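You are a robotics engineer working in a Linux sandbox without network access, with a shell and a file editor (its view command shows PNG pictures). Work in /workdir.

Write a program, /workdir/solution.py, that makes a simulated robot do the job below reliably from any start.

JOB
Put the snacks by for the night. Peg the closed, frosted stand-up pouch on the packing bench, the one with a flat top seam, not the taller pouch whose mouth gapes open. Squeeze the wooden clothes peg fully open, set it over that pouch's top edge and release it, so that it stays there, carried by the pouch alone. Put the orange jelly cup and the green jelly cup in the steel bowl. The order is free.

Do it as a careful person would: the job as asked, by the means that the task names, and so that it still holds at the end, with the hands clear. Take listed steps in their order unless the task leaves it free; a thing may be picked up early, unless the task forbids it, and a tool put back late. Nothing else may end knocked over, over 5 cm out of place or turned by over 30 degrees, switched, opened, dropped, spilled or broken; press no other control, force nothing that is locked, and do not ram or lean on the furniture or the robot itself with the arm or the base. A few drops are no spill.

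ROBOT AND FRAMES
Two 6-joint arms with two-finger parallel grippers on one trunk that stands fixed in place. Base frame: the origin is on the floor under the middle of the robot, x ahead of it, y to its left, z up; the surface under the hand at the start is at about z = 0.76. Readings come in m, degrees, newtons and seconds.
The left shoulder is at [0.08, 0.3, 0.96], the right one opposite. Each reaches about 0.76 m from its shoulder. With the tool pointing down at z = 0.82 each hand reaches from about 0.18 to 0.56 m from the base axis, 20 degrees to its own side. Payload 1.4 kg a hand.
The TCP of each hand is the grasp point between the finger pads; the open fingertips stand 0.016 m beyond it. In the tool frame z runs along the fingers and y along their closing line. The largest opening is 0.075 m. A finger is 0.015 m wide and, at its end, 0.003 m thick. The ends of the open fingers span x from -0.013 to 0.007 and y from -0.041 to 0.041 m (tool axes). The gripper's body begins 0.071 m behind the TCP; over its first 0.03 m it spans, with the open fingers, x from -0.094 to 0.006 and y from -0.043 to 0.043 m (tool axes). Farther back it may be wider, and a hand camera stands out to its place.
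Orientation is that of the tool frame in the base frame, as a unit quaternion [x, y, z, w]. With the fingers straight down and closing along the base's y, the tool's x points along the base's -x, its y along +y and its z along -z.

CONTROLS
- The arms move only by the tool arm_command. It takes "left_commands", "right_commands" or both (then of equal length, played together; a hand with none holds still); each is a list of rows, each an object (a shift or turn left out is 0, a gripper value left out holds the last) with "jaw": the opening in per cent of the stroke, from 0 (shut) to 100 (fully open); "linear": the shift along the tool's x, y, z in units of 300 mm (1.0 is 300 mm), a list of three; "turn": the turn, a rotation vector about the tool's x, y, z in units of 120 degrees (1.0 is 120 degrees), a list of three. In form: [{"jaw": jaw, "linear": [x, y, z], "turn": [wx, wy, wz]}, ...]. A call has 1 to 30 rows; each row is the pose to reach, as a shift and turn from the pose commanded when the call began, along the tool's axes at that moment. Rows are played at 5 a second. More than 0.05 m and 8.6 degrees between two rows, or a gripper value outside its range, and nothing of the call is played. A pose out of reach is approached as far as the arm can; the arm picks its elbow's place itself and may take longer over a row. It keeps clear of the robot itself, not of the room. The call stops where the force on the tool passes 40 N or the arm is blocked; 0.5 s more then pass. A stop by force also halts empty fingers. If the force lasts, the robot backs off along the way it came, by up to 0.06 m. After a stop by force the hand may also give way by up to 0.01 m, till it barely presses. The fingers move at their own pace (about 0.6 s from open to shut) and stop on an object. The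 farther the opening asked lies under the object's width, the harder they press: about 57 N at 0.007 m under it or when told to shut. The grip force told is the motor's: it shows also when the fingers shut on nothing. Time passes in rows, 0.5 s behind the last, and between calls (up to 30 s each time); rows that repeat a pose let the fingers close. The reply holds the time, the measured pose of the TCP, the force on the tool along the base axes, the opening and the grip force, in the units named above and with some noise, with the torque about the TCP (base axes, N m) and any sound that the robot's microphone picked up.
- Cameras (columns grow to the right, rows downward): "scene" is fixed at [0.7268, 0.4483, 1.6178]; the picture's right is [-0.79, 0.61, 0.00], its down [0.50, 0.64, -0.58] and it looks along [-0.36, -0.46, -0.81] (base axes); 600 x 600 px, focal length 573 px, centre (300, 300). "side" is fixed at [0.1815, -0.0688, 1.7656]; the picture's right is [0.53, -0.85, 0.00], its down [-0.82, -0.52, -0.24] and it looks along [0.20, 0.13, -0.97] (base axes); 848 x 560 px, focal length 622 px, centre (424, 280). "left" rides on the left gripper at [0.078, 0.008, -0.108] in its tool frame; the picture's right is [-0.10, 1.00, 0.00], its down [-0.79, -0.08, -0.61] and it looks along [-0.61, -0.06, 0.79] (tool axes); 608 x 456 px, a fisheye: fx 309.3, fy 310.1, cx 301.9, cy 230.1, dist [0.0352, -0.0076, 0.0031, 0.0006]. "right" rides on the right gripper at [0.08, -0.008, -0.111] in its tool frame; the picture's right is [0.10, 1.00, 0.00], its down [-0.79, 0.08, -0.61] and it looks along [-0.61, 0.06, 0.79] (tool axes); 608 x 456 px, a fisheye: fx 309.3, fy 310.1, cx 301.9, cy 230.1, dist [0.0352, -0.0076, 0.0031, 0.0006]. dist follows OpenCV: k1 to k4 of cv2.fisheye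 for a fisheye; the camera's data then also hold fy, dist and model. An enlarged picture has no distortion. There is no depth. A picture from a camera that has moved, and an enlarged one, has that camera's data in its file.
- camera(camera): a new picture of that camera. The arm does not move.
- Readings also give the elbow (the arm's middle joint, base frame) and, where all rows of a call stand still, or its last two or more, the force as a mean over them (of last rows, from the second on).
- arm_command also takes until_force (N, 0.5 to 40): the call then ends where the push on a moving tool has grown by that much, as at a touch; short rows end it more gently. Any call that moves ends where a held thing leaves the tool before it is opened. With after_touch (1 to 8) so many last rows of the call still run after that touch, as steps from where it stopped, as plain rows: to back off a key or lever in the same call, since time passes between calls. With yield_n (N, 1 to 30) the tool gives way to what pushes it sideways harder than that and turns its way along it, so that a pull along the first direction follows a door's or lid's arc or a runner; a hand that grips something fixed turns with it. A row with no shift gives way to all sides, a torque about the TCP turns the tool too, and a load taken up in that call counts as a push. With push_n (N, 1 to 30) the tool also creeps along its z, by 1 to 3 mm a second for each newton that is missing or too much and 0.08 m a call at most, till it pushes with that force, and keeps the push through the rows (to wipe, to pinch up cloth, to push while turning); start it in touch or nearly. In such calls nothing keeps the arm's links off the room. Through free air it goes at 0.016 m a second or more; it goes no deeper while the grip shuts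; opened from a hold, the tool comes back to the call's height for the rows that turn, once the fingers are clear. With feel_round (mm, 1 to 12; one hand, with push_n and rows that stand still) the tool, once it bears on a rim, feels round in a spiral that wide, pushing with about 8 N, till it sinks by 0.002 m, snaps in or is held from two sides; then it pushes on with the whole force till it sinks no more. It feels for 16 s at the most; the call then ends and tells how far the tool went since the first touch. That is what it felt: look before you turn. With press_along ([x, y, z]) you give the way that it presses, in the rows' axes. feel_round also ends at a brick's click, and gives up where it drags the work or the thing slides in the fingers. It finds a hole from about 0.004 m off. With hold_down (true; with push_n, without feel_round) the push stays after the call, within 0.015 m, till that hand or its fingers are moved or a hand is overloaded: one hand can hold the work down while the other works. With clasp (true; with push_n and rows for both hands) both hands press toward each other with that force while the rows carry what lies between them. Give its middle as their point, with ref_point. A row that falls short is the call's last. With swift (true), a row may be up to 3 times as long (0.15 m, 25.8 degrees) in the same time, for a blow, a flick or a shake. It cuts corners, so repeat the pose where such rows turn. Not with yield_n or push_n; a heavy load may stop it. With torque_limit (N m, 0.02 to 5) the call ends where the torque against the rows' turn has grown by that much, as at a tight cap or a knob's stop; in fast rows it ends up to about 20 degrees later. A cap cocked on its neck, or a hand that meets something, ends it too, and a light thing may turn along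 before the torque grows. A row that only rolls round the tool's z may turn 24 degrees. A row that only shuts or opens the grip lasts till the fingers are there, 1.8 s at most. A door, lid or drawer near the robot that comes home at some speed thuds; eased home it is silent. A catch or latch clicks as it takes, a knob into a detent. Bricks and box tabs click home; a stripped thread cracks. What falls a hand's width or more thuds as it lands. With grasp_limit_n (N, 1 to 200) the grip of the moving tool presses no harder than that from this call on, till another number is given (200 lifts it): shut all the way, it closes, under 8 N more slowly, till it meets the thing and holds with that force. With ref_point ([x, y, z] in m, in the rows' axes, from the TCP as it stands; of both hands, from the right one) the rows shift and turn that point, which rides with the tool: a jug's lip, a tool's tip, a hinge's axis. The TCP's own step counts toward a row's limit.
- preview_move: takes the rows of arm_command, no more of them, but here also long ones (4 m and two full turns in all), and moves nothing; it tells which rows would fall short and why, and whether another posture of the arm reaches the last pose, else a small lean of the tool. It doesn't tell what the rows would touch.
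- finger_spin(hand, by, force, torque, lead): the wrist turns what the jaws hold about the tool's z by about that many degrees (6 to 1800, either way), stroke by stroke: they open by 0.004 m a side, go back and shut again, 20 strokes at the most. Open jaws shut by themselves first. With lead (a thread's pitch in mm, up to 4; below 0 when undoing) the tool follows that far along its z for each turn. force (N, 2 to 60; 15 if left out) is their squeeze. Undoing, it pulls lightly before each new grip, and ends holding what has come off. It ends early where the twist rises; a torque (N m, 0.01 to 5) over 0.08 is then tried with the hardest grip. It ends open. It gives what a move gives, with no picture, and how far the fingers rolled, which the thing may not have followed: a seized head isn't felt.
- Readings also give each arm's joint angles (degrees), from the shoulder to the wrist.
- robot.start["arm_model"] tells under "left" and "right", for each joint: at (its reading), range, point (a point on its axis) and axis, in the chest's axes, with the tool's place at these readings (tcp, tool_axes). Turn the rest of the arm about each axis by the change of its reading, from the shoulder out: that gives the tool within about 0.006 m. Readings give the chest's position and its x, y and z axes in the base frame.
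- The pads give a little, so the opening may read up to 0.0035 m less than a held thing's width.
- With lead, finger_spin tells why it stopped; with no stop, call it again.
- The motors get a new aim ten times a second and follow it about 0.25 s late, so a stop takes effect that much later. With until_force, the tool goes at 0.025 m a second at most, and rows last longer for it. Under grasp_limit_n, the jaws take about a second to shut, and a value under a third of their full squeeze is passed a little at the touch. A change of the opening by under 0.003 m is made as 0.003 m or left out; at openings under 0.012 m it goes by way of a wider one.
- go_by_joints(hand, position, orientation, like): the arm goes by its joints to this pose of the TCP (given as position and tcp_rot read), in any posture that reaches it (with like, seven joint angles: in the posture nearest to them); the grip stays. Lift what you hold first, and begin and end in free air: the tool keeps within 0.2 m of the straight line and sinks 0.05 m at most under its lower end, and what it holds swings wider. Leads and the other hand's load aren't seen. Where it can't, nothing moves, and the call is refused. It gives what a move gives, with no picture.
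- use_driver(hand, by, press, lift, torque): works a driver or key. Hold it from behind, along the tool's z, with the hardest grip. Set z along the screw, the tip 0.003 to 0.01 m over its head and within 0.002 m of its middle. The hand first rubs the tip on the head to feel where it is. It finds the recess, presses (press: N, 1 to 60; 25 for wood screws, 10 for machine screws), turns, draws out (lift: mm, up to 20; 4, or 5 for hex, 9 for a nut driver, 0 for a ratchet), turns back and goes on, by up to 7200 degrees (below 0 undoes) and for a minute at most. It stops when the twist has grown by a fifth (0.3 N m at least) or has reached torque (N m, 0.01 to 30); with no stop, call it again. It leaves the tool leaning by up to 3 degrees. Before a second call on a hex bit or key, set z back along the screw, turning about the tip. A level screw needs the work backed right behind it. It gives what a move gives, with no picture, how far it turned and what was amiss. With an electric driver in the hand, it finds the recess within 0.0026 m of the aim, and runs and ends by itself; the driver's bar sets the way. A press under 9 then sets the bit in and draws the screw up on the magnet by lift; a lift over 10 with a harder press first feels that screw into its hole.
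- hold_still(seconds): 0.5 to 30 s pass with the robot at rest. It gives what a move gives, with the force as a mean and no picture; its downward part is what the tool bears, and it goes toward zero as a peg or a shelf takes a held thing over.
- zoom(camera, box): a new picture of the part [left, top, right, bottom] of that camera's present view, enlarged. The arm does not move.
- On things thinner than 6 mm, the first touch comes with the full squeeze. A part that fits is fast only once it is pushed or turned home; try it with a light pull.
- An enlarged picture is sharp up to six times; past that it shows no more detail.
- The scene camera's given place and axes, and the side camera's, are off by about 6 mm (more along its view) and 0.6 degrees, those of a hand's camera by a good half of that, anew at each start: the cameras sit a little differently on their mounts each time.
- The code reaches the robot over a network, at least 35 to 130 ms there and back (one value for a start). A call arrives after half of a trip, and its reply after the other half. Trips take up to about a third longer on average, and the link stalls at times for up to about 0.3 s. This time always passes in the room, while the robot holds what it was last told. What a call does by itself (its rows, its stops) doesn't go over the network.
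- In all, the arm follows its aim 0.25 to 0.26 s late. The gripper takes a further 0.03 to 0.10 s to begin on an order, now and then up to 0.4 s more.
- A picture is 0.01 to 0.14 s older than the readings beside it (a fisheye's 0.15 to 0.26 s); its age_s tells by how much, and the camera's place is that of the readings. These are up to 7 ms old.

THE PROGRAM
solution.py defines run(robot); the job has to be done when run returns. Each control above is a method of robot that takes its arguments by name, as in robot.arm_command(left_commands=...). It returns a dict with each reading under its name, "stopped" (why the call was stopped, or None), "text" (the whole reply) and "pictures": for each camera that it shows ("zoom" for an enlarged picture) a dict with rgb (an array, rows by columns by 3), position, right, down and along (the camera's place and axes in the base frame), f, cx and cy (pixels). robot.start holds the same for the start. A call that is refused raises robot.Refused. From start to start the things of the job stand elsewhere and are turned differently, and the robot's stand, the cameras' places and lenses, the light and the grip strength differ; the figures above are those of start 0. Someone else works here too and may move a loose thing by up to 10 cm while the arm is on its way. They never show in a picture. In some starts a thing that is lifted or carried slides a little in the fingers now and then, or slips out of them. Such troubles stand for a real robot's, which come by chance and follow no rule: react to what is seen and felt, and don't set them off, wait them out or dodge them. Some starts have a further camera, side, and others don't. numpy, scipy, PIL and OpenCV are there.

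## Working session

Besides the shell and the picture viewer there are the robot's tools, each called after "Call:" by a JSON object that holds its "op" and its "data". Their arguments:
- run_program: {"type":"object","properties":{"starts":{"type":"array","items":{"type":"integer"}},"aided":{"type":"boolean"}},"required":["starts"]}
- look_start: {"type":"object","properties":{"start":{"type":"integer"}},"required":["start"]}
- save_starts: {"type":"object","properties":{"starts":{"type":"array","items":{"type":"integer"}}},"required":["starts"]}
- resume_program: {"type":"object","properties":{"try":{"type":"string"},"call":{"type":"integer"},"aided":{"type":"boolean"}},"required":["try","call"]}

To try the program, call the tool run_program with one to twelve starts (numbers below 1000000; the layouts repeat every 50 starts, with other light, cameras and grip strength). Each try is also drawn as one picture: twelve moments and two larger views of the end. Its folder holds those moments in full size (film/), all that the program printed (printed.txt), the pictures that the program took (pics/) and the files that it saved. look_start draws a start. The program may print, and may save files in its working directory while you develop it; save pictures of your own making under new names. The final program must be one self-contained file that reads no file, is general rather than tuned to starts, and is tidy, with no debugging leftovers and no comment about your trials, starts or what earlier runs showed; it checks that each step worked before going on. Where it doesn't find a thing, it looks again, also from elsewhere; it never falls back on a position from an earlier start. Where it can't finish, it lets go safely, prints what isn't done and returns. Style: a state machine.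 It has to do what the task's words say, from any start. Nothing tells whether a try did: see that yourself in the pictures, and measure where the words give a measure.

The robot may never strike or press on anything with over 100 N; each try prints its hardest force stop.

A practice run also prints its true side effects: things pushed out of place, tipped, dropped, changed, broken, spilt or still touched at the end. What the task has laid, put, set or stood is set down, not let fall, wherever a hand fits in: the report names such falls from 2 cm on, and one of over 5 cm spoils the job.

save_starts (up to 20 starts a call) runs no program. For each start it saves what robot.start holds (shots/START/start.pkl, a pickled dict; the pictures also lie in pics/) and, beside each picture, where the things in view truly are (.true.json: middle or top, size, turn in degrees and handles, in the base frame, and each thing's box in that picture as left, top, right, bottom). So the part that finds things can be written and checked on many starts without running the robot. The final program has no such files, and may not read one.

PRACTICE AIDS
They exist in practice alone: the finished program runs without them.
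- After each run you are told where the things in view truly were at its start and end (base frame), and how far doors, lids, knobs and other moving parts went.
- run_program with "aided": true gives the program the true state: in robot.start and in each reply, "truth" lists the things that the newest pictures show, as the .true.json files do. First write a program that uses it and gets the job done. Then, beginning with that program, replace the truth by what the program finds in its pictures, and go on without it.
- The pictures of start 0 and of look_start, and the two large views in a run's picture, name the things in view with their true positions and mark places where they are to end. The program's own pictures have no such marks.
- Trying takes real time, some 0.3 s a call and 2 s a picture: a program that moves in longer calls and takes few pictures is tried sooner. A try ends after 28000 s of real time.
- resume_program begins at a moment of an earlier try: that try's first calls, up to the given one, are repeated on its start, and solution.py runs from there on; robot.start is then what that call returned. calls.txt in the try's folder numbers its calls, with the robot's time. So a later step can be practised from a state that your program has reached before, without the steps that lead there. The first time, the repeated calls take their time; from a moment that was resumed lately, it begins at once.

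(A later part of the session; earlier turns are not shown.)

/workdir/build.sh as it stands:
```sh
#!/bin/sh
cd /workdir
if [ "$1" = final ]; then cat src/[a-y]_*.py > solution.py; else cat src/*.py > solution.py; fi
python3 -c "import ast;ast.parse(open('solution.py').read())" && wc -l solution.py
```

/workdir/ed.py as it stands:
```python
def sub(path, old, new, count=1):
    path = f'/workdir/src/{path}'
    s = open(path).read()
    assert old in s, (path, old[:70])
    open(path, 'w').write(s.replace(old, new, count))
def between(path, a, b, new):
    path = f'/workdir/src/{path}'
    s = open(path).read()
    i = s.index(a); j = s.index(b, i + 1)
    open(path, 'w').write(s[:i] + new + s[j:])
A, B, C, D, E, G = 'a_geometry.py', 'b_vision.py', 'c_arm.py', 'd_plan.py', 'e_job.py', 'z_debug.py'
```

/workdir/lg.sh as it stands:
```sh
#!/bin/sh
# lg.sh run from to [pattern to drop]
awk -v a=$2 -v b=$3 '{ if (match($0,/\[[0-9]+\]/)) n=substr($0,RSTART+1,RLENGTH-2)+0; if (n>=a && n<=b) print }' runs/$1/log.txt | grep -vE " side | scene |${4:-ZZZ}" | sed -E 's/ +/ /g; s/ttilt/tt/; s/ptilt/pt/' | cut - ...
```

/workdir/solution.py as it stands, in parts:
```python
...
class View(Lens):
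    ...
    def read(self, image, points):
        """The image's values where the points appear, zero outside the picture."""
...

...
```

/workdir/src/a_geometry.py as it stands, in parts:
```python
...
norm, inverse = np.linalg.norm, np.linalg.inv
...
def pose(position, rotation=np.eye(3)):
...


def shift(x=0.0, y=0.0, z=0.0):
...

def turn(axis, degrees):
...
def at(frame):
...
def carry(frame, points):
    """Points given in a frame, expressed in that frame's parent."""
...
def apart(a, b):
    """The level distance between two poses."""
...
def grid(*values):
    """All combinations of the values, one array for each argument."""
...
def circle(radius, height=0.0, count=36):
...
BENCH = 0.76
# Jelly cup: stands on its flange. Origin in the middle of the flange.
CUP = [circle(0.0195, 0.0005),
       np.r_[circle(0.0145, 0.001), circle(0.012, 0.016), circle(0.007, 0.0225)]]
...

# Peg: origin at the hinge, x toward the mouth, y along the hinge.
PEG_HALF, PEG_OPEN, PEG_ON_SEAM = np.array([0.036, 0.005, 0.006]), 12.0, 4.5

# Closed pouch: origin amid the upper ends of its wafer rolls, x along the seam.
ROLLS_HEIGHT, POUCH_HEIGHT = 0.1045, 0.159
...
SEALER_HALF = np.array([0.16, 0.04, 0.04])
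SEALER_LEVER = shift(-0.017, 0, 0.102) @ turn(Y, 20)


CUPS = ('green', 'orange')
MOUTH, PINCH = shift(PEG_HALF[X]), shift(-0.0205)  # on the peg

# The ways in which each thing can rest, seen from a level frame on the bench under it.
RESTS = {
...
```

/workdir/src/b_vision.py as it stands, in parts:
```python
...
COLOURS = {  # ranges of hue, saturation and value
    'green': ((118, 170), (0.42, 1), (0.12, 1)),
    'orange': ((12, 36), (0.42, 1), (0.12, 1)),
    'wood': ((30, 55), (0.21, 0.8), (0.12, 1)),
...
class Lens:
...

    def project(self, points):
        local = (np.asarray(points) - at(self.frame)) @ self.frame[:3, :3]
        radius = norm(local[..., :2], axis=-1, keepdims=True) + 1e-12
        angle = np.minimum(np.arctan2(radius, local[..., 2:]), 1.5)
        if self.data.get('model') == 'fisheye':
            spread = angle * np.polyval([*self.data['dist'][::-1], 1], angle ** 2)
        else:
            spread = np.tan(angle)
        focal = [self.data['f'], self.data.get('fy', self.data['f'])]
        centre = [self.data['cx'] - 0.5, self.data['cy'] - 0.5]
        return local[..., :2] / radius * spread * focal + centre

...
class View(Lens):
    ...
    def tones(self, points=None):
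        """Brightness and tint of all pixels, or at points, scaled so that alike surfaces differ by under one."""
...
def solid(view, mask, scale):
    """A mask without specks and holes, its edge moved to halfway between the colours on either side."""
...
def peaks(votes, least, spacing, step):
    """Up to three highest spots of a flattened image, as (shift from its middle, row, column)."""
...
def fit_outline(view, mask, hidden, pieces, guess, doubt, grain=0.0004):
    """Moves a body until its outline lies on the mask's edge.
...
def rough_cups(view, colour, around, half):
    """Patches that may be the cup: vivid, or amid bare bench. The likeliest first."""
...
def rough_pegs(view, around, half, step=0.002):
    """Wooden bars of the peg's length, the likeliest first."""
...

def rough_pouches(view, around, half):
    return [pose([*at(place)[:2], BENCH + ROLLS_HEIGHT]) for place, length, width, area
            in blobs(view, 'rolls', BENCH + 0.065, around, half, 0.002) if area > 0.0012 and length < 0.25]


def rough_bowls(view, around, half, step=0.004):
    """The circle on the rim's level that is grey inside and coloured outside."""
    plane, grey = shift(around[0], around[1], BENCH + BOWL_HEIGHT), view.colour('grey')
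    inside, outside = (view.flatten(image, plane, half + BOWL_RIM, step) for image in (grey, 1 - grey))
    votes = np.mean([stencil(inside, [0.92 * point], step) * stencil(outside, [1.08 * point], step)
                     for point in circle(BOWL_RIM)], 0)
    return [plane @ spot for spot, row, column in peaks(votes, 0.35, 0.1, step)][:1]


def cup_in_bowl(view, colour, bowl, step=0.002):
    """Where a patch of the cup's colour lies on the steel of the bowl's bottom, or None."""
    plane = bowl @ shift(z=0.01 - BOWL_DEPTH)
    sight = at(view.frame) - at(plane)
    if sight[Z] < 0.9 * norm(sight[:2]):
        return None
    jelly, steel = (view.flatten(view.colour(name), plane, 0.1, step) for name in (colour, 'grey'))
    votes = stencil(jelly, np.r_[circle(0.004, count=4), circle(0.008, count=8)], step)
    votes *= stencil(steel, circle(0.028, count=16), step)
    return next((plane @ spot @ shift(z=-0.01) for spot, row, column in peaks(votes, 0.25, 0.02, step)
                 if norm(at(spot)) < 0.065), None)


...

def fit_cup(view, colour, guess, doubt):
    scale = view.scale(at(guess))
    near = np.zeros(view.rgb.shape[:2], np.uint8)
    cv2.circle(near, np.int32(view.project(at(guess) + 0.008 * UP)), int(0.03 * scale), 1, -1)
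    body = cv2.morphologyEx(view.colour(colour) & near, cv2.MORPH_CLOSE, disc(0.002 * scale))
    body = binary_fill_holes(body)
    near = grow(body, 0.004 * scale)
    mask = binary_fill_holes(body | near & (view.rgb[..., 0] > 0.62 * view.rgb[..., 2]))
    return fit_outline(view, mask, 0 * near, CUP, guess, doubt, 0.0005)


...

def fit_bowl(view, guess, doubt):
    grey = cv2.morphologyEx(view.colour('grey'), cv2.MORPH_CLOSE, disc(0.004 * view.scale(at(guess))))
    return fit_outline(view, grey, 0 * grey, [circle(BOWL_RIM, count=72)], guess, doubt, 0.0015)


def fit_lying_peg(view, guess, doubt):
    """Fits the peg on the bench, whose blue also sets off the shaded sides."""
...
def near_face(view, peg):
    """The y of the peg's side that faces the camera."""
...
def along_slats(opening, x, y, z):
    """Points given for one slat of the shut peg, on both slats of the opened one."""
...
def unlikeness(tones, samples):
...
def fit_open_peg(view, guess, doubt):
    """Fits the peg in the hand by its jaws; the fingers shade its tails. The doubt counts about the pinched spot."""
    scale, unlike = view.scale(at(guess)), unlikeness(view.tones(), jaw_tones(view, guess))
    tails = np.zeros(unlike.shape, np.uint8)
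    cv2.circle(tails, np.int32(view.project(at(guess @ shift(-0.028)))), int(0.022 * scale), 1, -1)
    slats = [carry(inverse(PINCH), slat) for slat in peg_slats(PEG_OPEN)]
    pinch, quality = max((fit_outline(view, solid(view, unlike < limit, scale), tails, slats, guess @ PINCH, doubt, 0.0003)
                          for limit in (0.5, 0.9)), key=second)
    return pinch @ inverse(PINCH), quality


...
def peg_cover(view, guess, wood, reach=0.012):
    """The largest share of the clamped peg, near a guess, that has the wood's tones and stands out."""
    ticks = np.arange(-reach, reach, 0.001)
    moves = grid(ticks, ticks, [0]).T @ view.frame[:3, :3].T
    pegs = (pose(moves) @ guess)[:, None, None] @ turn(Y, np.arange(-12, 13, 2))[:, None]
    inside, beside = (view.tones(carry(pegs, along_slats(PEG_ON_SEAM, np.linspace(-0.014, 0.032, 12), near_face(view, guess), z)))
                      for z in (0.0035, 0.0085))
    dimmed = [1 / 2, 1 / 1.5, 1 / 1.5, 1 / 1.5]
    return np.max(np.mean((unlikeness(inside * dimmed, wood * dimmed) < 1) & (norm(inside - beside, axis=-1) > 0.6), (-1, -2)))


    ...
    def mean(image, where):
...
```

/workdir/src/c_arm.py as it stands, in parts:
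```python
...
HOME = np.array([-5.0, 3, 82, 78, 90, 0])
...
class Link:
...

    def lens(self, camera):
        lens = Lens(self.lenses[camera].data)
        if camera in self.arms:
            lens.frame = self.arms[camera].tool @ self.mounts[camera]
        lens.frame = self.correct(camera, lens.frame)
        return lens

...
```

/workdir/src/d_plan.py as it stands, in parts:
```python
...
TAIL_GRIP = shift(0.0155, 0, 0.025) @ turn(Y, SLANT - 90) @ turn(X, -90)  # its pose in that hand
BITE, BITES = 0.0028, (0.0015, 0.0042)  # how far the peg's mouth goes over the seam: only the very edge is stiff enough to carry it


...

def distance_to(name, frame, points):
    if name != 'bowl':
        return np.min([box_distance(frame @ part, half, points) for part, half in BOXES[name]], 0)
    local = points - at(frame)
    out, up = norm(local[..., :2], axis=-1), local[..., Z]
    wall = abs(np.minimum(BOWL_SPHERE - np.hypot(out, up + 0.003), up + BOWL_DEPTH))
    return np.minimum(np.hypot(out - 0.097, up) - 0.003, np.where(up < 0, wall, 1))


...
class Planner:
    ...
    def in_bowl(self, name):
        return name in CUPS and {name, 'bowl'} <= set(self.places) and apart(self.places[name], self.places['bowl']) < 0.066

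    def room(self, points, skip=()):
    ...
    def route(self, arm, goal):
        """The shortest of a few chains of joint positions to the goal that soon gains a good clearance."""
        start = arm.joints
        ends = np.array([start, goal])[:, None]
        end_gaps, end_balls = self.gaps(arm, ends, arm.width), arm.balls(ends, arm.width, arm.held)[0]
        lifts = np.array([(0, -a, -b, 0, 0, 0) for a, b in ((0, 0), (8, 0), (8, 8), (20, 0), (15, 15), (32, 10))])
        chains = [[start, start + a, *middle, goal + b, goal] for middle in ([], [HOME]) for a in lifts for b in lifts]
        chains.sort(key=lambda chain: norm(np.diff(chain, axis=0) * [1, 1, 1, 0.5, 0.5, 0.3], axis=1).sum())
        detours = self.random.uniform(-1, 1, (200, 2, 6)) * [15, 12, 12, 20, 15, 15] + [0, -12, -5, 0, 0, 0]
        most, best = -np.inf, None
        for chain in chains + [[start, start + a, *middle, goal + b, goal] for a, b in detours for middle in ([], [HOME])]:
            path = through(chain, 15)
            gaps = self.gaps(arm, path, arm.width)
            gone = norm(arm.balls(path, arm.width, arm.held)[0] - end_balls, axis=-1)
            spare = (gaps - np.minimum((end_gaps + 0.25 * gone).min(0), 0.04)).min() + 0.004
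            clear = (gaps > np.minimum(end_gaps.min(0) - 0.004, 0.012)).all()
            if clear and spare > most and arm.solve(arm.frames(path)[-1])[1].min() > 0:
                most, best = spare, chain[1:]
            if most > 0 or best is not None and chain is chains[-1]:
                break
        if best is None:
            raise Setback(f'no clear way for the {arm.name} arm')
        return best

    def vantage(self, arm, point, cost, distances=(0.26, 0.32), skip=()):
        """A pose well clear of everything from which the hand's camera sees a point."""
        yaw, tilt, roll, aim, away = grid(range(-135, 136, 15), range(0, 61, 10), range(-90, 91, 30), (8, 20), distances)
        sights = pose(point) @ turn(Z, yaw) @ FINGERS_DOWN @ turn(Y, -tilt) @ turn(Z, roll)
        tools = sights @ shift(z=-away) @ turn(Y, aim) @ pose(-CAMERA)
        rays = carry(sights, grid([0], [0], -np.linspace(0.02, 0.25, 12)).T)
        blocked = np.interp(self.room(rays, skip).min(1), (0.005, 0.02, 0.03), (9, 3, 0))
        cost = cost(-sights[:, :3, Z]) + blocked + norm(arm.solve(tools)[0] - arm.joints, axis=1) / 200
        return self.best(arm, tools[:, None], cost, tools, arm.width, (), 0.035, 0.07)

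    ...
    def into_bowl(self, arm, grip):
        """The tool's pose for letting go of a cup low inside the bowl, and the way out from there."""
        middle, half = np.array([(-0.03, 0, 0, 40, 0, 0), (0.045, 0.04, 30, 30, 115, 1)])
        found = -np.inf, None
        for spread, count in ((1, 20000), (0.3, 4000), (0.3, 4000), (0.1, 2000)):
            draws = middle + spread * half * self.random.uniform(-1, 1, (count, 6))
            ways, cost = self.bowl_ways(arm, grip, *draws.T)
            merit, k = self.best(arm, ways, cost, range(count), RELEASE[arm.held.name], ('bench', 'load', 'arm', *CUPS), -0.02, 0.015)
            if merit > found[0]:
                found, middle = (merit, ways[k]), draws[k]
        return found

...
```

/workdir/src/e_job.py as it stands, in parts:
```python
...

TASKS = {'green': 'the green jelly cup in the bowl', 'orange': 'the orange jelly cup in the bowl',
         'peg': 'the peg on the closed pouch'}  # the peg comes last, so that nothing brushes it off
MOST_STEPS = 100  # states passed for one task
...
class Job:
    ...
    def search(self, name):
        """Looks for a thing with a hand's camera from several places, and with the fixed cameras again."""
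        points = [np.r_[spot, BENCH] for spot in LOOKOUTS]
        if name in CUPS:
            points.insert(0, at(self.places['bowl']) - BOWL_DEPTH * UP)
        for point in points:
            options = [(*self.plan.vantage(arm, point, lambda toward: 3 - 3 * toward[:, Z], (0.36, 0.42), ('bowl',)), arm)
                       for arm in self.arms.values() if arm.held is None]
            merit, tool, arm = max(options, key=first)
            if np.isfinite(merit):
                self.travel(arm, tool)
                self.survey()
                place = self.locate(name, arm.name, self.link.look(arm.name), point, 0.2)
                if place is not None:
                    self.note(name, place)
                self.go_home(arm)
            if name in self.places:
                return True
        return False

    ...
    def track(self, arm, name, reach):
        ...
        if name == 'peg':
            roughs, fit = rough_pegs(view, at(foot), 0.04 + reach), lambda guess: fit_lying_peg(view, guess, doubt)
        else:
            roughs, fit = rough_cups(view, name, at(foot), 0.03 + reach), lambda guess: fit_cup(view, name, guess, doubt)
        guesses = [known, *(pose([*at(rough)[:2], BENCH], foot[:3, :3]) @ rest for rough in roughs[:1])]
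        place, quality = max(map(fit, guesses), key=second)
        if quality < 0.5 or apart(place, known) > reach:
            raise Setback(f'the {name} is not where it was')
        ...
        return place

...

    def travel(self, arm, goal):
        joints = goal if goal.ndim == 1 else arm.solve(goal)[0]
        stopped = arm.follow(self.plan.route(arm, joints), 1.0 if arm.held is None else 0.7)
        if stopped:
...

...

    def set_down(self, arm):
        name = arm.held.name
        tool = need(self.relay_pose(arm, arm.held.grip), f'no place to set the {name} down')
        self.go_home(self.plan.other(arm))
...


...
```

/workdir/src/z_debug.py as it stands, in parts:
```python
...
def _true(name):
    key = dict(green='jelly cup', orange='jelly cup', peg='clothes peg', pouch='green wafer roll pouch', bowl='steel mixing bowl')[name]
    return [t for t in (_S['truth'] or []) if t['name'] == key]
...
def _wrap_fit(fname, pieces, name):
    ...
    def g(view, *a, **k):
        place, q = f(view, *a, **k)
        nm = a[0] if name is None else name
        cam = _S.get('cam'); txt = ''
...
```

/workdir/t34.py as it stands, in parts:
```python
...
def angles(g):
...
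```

```bash
cd /workdir; ./lg.sh 098_start26 96 146 ZZZ 200
```

```text
[96] t=122.4 TAKE ['peg'] left
 [96] onto_bench left -1.00
 [96] onto_bench right -2.97
 [97] grip left (0.028,) -> 0.0283 F=0.0
 [99] #68 left peg q=0.98 at [464.2 -27.6 778.3] err [ -3.8 -17.6 12.3] yaw 2.1 tt 0 intool [15.2 4.1 58.2] up [ 0.1 -0.4 57.3]
 [99] #69 left peg q=0.98 at [465.3 -28. 776.5] err [ -2.7 -18. 10.5] yaw 1.8 tt 0 intool [14.6 4. 60.3] up [ 1.6 -1.4 57.3]
 [100] line left left [-4.6 0.5 -4.1 -0.2 -0.9 -0.2] F=[5.4, -7.0, -1.0] w=0.0283
 [101] #70 left peg q=0.99 at [466.1 -27.6 778.3] err [ -1.9 -17.6 12.3] yaw 1.7 tt 0 intool [ 2. -0.4 64.4] up [ 1.5 -0.8 57.3]
 [101] #71 left peg q=0.99 at [466.1 -27.6 778.3] err [ -1.9 -17.6 12.3] yaw 1.7 tt 0 intool [ 2. -0.4 64.4] up [ 1.5 -0.8 57.3]
 [102] line left left [ 3.7 -0.7 5.6 -0.1 0.6 0.1] F=[-9.2, 9.0, 1.1] w=0.0283
 [103] line left left [ 1.2 0.4 -0.2 0.1 0. -0.1] F=[-1.6, 1.5, 1.2] w=0.0283
[103] t=138.4 CLOSE_IN ['peg'] left
 [104] #72 left peg q=0.99 at [465.2 -27.1 775.6] err [ -2.8 -17.1 9.6] yaw 1.6 tt 0 intool [11.5 -3.2 39.8] up [ 1.8 -0.5 57.3]
 [104] #73 left peg q=0.99 at [465.4 -27.2 775.2] err [ -2.6 -17.2 9.2] yaw 1.5 tt 0 intool [11.3 -3.2 40.3] up [ 2.2 -0.8 57.3]
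 [105] line left left [ 0.9 -0.1 1.9 0.2 0.2 0.3] F=[-0.9, -1.1, 1.6] w=0.0283
 [106] #74 left peg q=0.99 at [464.4 -26.4 774.8] err [ -3.6 -16.4 8.8] yaw 1.5 tt 0 intool [10.7 -2.7 20.3] up [ 2. -0.3 57.3]
 [106] #75 left peg q=0.99 at [464.4 -26.4 774.8] err [ -3.6 -16.4 8.8] yaw 1.5 tt 0 intool [10.7 -2.7 20.3] up [ 2. -0.3 57.3]
 [107] line left left [-2.2 0.7 -2.9 -0.4 -0.3 -0.3] F=[2.8, -5.0, 1.5] w=0.0283
 [108] #76 left peg q=0.99 at [463.9 -24.8 775.7] err [ -4.1 -14.8 9.7] yaw 1.3 tt 0 intool [ 7.5 -0.6 14.2] up [ 1.3 0.7 57.3]
 [108] #77 left peg q=0.89 at [475.7 -34.4 769.4] err [ 7.7 -24.4 3.4] yaw 2.3 tt 0 intool [-5.7 -1.1 24.2] up [-5.9 -2.2 57. ]
 [109] line left left [-1.6 -0.1 -2.6 0.4 -0.5 -0.1] F=[4.3, -4.2, -0.8] w=0.0283
 [110] #78 left peg q=0.99 at [463.6 -25.4 777.1] err [ -4.4 -15.4 11.1] yaw 1.7 tt 0 intool [ 6.4 -2.6 14. ] up [ 1.3 0.5 57.3]
 [110] #79 left peg q=0.99 at [463.6 -25.4 777.1] err [ -4.4 -15.4 11.1] yaw 1.7 tt 0 intool [ 6.3 -2.6 14. ] up [ 1.3 0.5 57.3]
 [111] line left left [-0.6 -0.2 -0.4 -0.2 -0. 0.3] F=[9.5, -9.5, -1.1] w=0.0283
 [112] #80 left peg q=1.00 at [464.6 -26.9 778.3] err [ -3.4 -16.9 12.3] yaw 1.9 tt 0 intool [ 6. -2.3 16.8] up [ 2.1 -0.1 57.3]
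 [112] #81 left peg q=0.92 at [464.4 -26.2 774.9] err [ -3.6 -16.2 8.9] yaw 2.6 tt 0 intool [ 7.6 -2.7 19.9] up [-3.5 -1.5 57.2]
 [113] line left left [ 2.8 0.2 4.7 -0. 0.7 -0. ] F=[-5.8, 5.5, 0.2] w=0.0283
 [114] #82 left peg q=0.99 at [463.1 -28.3 775.2] err [ -4.9 -18.3 9.2] yaw 1.2 tt 0 intool [12.3 -4.9 25. ] up [ 2.2 -0.5 57.3]
 [114] #83 left peg q=0.90 at [473.3 -36.5 769.3] err [ 5.3 -26.5 3.3] yaw 2.1 tt 0 intool [ 1.3 -5.6 34.3] up [-4.8 -3.2 57. ]
 [115] line left left [ 1.8 -0.5 1. -0.1 0.3 0. ] F=[-0.2, 0.3, 1.1] w=0.0283
 [116] #84 left peg q=1.00 at [462.7 -27.6 775.8] err [ -5.3 -17.6 9.8] yaw 1.4 tt 0 intool [10.9 -2.6 18.3] up [ 1.3 0.1 57.3]
 [116] #85 left peg q=1.00 at [462.7 -27.6 775.8] err [ -5.3 -17.6 9.8] yaw 1.4 tt 0 intool [10.9 -2.6 18.3] up [ 1.3 0.1 57.3]
[116] t=152.3 LIFT ['peg'] left
 [117] grip left (0, 200) -> 0.0 F=41.9 z=778.0
lift: the peg is not in the left hand
[117] t=155.0 RECOVER ['peg'] left
 [118] grip left (0.044,) -> 0.0443 F=0.0
 [119] line left left [-1.4 0.7 -4.6 -0.2 -0.4 0.6] F=[6.0, -5.2, -0.6] w=0.0443
[120] t=163.3 CHOOSE ['peg'] left
[123] t=163.3 INSPECT ['peg'] left
 [123] choose_taker left
 [123] vantage left -1.37
 [123] vantage right -0.40
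 [129] #92 left peg q=0.89 at [478.3 -40.9 764.2] err [ 13.3 -27.9 -3.8] yaw -174.5 tt 90 intool [-37.5 -11.5 202.4] up [ 0.6 0.4 57.3]
 [129] trim_cameras [ -1.2 -17.7 0. ]
 fork 0.045
 fork -0.045
 fork -0.800
 fork 0.800
[130] t=169.5 TAKE ['peg'] left
 [130] onto_bench left 0.24
 [130] onto_bench right -0.52
 [132] grip right (0.028,) -> 0.0284 F=0.0
 [134] #93 right peg q=0.90 at [461.3 -21.5 756.6] err [ -3.7 -8.5 -11.4] yaw 1.8 tt 90 intool [49.2 -2.5 72.8] up [ 0.9 57.2 3.6]
 [134] #94 right peg q=0.91 at [461.4 -21.4 756.2] err [ -3.6 -8.4 -11.8] yaw 1.7 tt 90 intool [49.2 -2.5 73.2] up [ 1.4 57.2 3.7]
 [135] line right left [-1.3 0.3 -1. 0.1 -0.3 -0.2] F=[-1.9, -1.8, 1.9] w=0.0284
 [136] #95 right peg q=0.91 at [463. -20.9 756.1] err [ -2. -7.9 -11.9] yaw 1.8 tt 90 intool [17. -0.9 62.6] up [ 1.2 57.2 3.8]
 [136] #96 right peg q=0.91 at [463. -20.9 756.1] err [ -2. -7.9 -11.9] yaw 1.8 tt 90 intool [17. -0.9 62.6] up [ 1.2 57.2 3.8]
 [137] line right left [-0.1 1.8 0.8 -0.2 -0. 0. ] F=[-4.0, -2.4, 1.1] w=0.0284
[137] t=187.3 CLOSE_IN ['peg'] right
 [138] #97 right peg q=0.91 at [464.9 -21.8 757.2] err [ -0.1 -8.8 -10.8] yaw 1.7 tt 90 intool [17.2 0.4 33.3] up [ 0.9 57.2 3.6]
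 [138] #98 right peg q=0.91 at [464.9 -21.8 757.2] err [ -0.1 -8.8 -10.8] yaw 1.7 tt 90 intool [17.2 0.4 33.3] up [ 0.9 57.2 3.6]
 [139] line right left [ 0.1 -0.7 2.6 0. -0. 0.2] F=[-4.9, -3.0, 1.9] w=0.0284
 [140] #99 right peg q=0.91 at [465.4 -21. 757.5] err [ 0.4 -8. -10.5] yaw 1.8 tt 90 intool [19.6 -2. 15.4] up [ 0.8 57.2 3.5]
 [140] #100 right peg q=0.91 at [465.4 -21. 757.5] err [ 0.4 -8. -10.5] yaw 1.8 tt 90 intool [19.6 -2. 15.4] up [ 0.8 57.2 3.5]
 [141] line right left [ 2.8 -5.9 1.8 1.3 0.4 -0.4] F=[-0.8, 0.2, 2.0] w=0.0284
 [142] #101 right peg q=0.83 at [465.7 -20.7 757.4] err [ -0.3 -8.7 -10.6] yaw 1.3 tt 90 intool [22.4 -8.3 14.6] up [ 0.8 57.1 4.1]
 [142] #102 right peg q=0.83 at [465.7 -20.7 757.4] err [ -0.3 -8.7 -10.6] yaw 1.3 tt 90 intool [22.4 -8.3 14.6] up [ 0.8 57.1 4.1]
 [143] line right left [-2.4 4.1 -3.9 -0.7 -0.2 0.3] F=[-0.6, -0.5, -1.3] w=0.0284
 [144] #103 right peg q=0.91 at [464.8 -18.7 757.5] err [ -1.2 -6.7 -10.5] yaw 2.3 tt 90 intool [20.3 0.9 16.2] up [ 0.8 57.2 3.4]
 [144] #104 right peg q=0.91 at [464.8 -18.7 757.5] err [ -1.2 -6.7 -10.5] yaw 2.3 tt 90 intool [20.3 0.9 16.2] up [ 0.8 57.2 3.4]
[144] t=194.0 LIFT ['peg'] right
 [145] grip right (0, 200) -> 0.0108 F=56.7 z=760.3
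 [146] line right left [-1.3 4.1 -7.8 -0.5 -0.3 -0.1] F=[0.7, 0.4, -2.2] w=0.0108
[146] t=198.2 RELAY ['peg'] right
 [146] onto_bench right -0.92
```

```bash
cd /workdir; cp -r src src_old4; cat > lint.py <<'E'
import ast,re,sys
s=open('solution.py').read();t=ast.parse(s)
for i,l in enumerate(s.split('\n'),1):
    if len(l)>120 or l.rstrip()!=l: print('long',i,len(l),l[:70])
words=re.findall(r'\w+',s)
from collections import Counter
c=Counter(words)
for n in ast.walk(t):
    if isinstance(n,(ast.FunctionDef,ast.ClassDef)):
        if c[n.name]<2: print('unused',n.name)
        if isinstance(n,ast.FunctionDef):
            loads={x.id for x in ast.walk(n) if isinstance(x,ast.Name) and isinstance(x.ctx,ast.Load)}
            for x in ast.walk(n):
                if isinstance(x,ast.Name) and isinstance(x.ctx,ast.Store) and x.id not in loads and x.id!='_': print('unused local',n.name,x.id)
            for a in n.args.args:
                if a.arg not in loads and a.arg!='self': print('unused arg',n.name,a.arg)
            if not ast.get_docstring(n) and len(n.body)>2 and n.name!='__init__': print('no doc',n.name)
for n in t.body:
    if isinstance(n,ast.Assign):
        for x in ast.walk(n.targets[0]):
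            if isinstance(x,ast.Name) and c[x.id]<2: print('unused const',x.id)
attrs=Counter((x.attr,type(x.ctx).__name__) for x in ast.walk(t) if isinstance(x,ast.Attribute))
print([a for (a,k) in attrs if k=='Store' and (a,'Load') not in attrs])
import builtins
defined={x.id for x in ast.walk(t) if isinstance(x,ast.Name) and isinstance(x.ctx,ast.Store)}|{n.name for n in ast.walk(t) if isinstance(n,(ast.FunctionDef,ast.ClassDef,ast.ExceptHandler))}|{a.arg for a in ast.walk(t) if isinstance(a,ast.arg)}|{(a.asname or a.name) for a in ast.walk(t) if isinstance(a,ast.alias)}|set(dir(builtins))
print('undefined',{x.id for x in ast.walk(t) if isinstance(x,ast.Name)}-defined)
E
./build.sh final; python3 lint.py
```

```text
1695 solution.py
long 462 123     pinch, quality = max((fit_outline(view, solid(view, unlike < limit
long 493 130     inside, beside = (view.tones(carry(pegs, along_slats(PEG_ON_SEAM, 
long 496 127     return np.max(np.mean((unlikeness(inside * dimmed, wood * dimmed) 
long 820 132 BITE, BITES = 0.0028, (0.0015, 0.0042)  # how far the peg's mouth goes
long 898 124         return name in CUPS and {name, 'bowl'} <= set(self.places) and
long 952 123         for chain in chains + [[start, start + a, *middle, goal + b, g
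long 968 121         yaw, tilt, roll, aim, away = grid(range(-135, 136, 15), range(
long 1007 134             merit, k = self.best(arm, ways, cost, range(count), RELEAS
long 1518 122             options = [(*self.plan.vantage(arm, point, lambda toward: 
long 1562 121             roughs, fit = rough_cups(view, name, at(foot), 0.03 + reac
no doc pose
no doc turn
unused local rough_pouches width
unused local rough_bowls row
unused local rough_bowls column
unused local cup_in_bowl row
unused local cup_in_bowl column
no doc fit_cup
no doc distance_to
no doc project
no doc shade
no doc tool
no doc lens
no doc run
no doc next_task
no doc travel
no doc set_down
[]
undefined set()
```

```bash
cd /workdir; cat > p1.py <<'E'
from ed import *
# names of the cups
sub(A, "CUPS = ('green', 'orange')\nMOUTH, PINCH = shift(PEG_HALF[X]), shift(-0.0205)  # on the peg\n\n", "")
sub(A, "SEALER_LEVER = shift(-0.017, 0, 0.102) @ turn(Y, 20)\n\n\n", "SEALER_LEVER = shift(-0.017, 0, 0.102) @ turn(Y, 20)\n\n")
sub(A, "CUP = [circle(0.0195", "CUPS = ('green cup', 'orange cup')\nCUP = [circle(0.0195")
sub(A, "# Peg: origin at the hinge, x toward the mouth, y along the hinge.\nPEG_HALF, PEG_OPEN, PEG_ON_SEAM = np.array([0.036, 0.005, 0.006]), 12.0, 4.5\n",
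 "# Peg: origin at the hinge, x toward the mouth, y along the hinge.\nPEG_HALF = np.array([0.036, 0.005, 0.006])\n"
 "PEG_OPEN, PEG_ON_SEAM = 12.0, 4.5  # the angle between its slats\nMOUTH, PINCH = shift(PEG_HALF[X]), shift(-0.0205)  # its tip, and where the fingers squeeze its tails\n")
sub(B, "    'green': ((118", "    'green cup': ((118")
sub(B, "    'orange': ((12,", "    'orange cup': ((12,")
sub(E, """TASKS = {'green': 'the green jelly cup in the bowl', 'orange': 'the orange jelly cup in the bowl',
         'peg': 'the peg on the closed pouch'}  # the peg comes last, so that nothing brushes it off""",
"""TASKS = {  # the peg comes last, so that nothing brushes it off
    'green cup': 'the green jelly cup in the bowl',
    'orange cup': 'the orange jelly cup in the bowl',
    'peg': 'the peg on the closed pouch',
}""")
sub(G, "dict(green='jelly cup', orange='jelly cup', peg='clothes peg', pouch='green wafer roll pouch', bowl='steel mixing bowl')[name]", "dict(green='jelly cup', orange='jelly cup', peg='clothes peg', pouch='green wafer roll pouch', bowl='steel mixing bowl')[name.split()[0]]")
sub(G, "nm = a[0] if name is None else name", "nm = a[0].split()[0] if name is None else name")
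# long lines
sub(B, """    pinch, quality = max((fit_outline(view, solid(view, unlike < limit, scale), tails, slats, guess @ PINCH, doubt, 0.0003)
                          for limit in (0.5, 0.9)), key=second)
""", """    masks = (solid(view, unlike < limit, scale) for limit in (0.5, 0.9))
    fits = (fit_outline(view, mask, tails, slats, guess @ PINCH, doubt, 0.0003) for mask in masks)
    pinch, quality = max(fits, key=second)
""")
sub(B, """    inside, beside = (view.tones(carry(pegs, along_slats(PEG_ON_SEAM, np.linspace(-0.014, 0.032, 12), near_face(view, guess), z)))
                      for z in (0.0035, 0.0085))
    dimmed = [1 / 2, 1 / 1.5, 1 / 1.5, 1 / 1.5]
    return np.max(np.mean((unlikeness(inside * dimmed, wood * dimmed) < 1) & (norm(inside - beside, axis=-1) > 0.6), (-1, -2)))
""", """    along, face = np.linspace(-0.014, 0.032, 12), near_face(view, guess)
    inside, beside = (view.tones(carry(pegs, along_slats(PEG_ON_SEAM, along, face, z))) for z in (0.0035, 0.0085))
    leeway = np.array([2, 1.5, 1.5, 1.5])
    wooden, distinct = unlikeness(inside / leeway, wood / leeway) < 1, norm(inside - beside, axis=-1) > 0.6
    return np.mean(wooden & distinct, (-1, -2)).max()
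""")
sub(D, "BITE, BITES = 0.0028, (0.0015, 0.0042)  # how far the peg's mouth goes over the seam: only the very edge is stiff enough to carry it\n",
 "BITE = 0.0028  # how far the peg's mouth goes over the seam, whose very edge is its stiffest part\nBITES = (0.0015, 0.0042)  # the least and the most\n")
sub(D, """        return name in CUPS and {name, 'bowl'} <= set(self.places) and apart(self.places[name], self.places['bowl']) < 0.066
""", """        known = name in CUPS and name in self.places and 'bowl' in self.places
        return known and apart(self.places[name], self.places['bowl']) < 0.066
""")
sub(D, """        most, best = -np.inf, None
        for chain in chains + [[start, start + a, *middle, goal + b, goal] for a, b in detours for middle in ([], [HOME])]:
""", """        detours = [[start, start + a, *middle, goal + b, goal] for a, b in swerves for middle in ([], [HOME])]
        most, best = -np.inf, None
        for chain in chains + detours:
""")
sub(D, "        detours = self.random.uniform(-1, 1, (200, 2, 6))", "        swerves = self.random.uniform(-1, 1, (200, 2, 6))")
sub(D, """        yaw, tilt, roll, aim, away = grid(range(-135, 136, 15), range(0, 61, 10), range(-90, 91, 30), (8, 20), distances)
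""", """        yaw, tilt, roll, aim, away = grid(range(-135, 136, 15), range(0, 61, 10), range(-90, 91, 30),
                                          (8, 20), distances)
""")
sub(D, """        found = -np.inf, None
        for spread, count in""", """        found, skip = (-np.inf, None), ('bench', 'load', 'arm', *CUPS)
        for spread, count in""")
sub(D, "RELEASE[arm.held.name], ('bench', 'load', 'arm', *CUPS), -0.02, 0.015)", "RELEASE[arm.held.name], skip, -0.02, 0.015)")
sub(E, """            options = [(*self.plan.vantage(arm, point, lambda toward: 3 - 3 * toward[:, Z], (0.36, 0.42), ('bowl',)), arm)
""", """            options = [(*self.plan.vantage(arm, point, lambda up: 3 - 3 * up[:, Z], (0.36, 0.42), ('bowl',)), arm)
""")
sub(E, """            roughs, fit = rough_pegs(view, at(foot), 0.04 + reach), lambda guess: fit_lying_peg(view, guess, doubt)
        else:
            roughs, fit = rough_cups(view, name, at(foot), 0.03 + reach), lambda guess: fit_cup(view, name, guess, doubt)
        guesses = [known, *(pose([*at(rough)[:2], BENCH], foot[:3, :3]) @ rest for rough in roughs[:1])]
        place, quality = max(map(fit, guesses), key=second)
""", """            roughs = rough_pegs(view, at(foot), 0.04 + reach)
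        else:
            roughs = rough_cups(view, name, at(foot), 0.03 + reach)
        guesses = [known, *(pose([*at(rough)[:2], BENCH], foot[:3, :3]) @ rest for rough in roughs[:1])]
        fits = (fit_cup(view, name, guess, doubt) if name in CUPS else fit_lying_peg(view, guess, doubt)
                for guess in guesses)
        place, quality = max(fits, key=second)
""")
sub(B, """def rough_pouches(view, around, half):
    return [pose([*at(place)[:2], BENCH + ROLLS_HEIGHT]) for place, length, width, area
""", """def rough_pouches(view, around, half):
    \"\"\"Patches of the green wafer rolls, which only the closed pouch holds.\"\"\"
    return [pose([*at(place)[:2], BENCH + ROLLS_HEIGHT]) for place, length, _, area
""")
sub(B, "for spot, row, column in peaks(votes, 0.35, 0.1, step)]", "for spot, *_ in peaks(votes, 0.35, 0.1, step)]")
sub(B, "for spot, row, column in peaks(votes, 0.25, 0.02, step)", "for spot, *_ in peaks(votes, 0.25, 0.02, step)")
sub(B, "def fit_cup(view, colour, guess, doubt):\n", "def fit_cup(view, colour, guess, doubt):\n    \"\"\"Fits the cup by its jelly and the pale flange around that.\"\"\"\n")
sub(B, "def fit_bowl(view, guess, doubt):\n", "def fit_bowl(view, guess, doubt):\n    \"\"\"Fits the bowl by its rim.\"\"\"\n")
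sub(D, "def distance_to(name, frame, points):\n", "def distance_to(name, frame, points):\n    \"\"\"The distance from points to a thing that has a given pose.\"\"\"\n")
sub(C, "    def lens(self, camera):\n", "    def lens(self, camera):\n        \"\"\"The camera as it stands now.\"\"\"\n")
sub(E, "    def travel(self, arm, goal):\n", "    def travel(self, arm, goal):\n        \"\"\"Takes the arm by a clear route to a pose or to joint angles.\"\"\"\n")
sub(E, "    def set_down(self, arm):\n", "    def set_down(self, arm):\n        \"\"\"Lowers the load until the bench bears it, and lets go.\"\"\"\n")
sub(B, "    def project(self, points):\n", "    def project(self, points):\n        \"\"\"The pixels at which points appear.\"\"\"\n")
E
python3 p1.py && ./build.sh final && python3 lint.py; grep -n "green'\|orange'" src/*.py | cut -c1-150; ./build.sh
```

```text
1713 solution.py
no doc pose
no doc turn
no doc shade
no doc tool
no doc run
no doc next_task
[]
undefined set()
1814 solution.py
```

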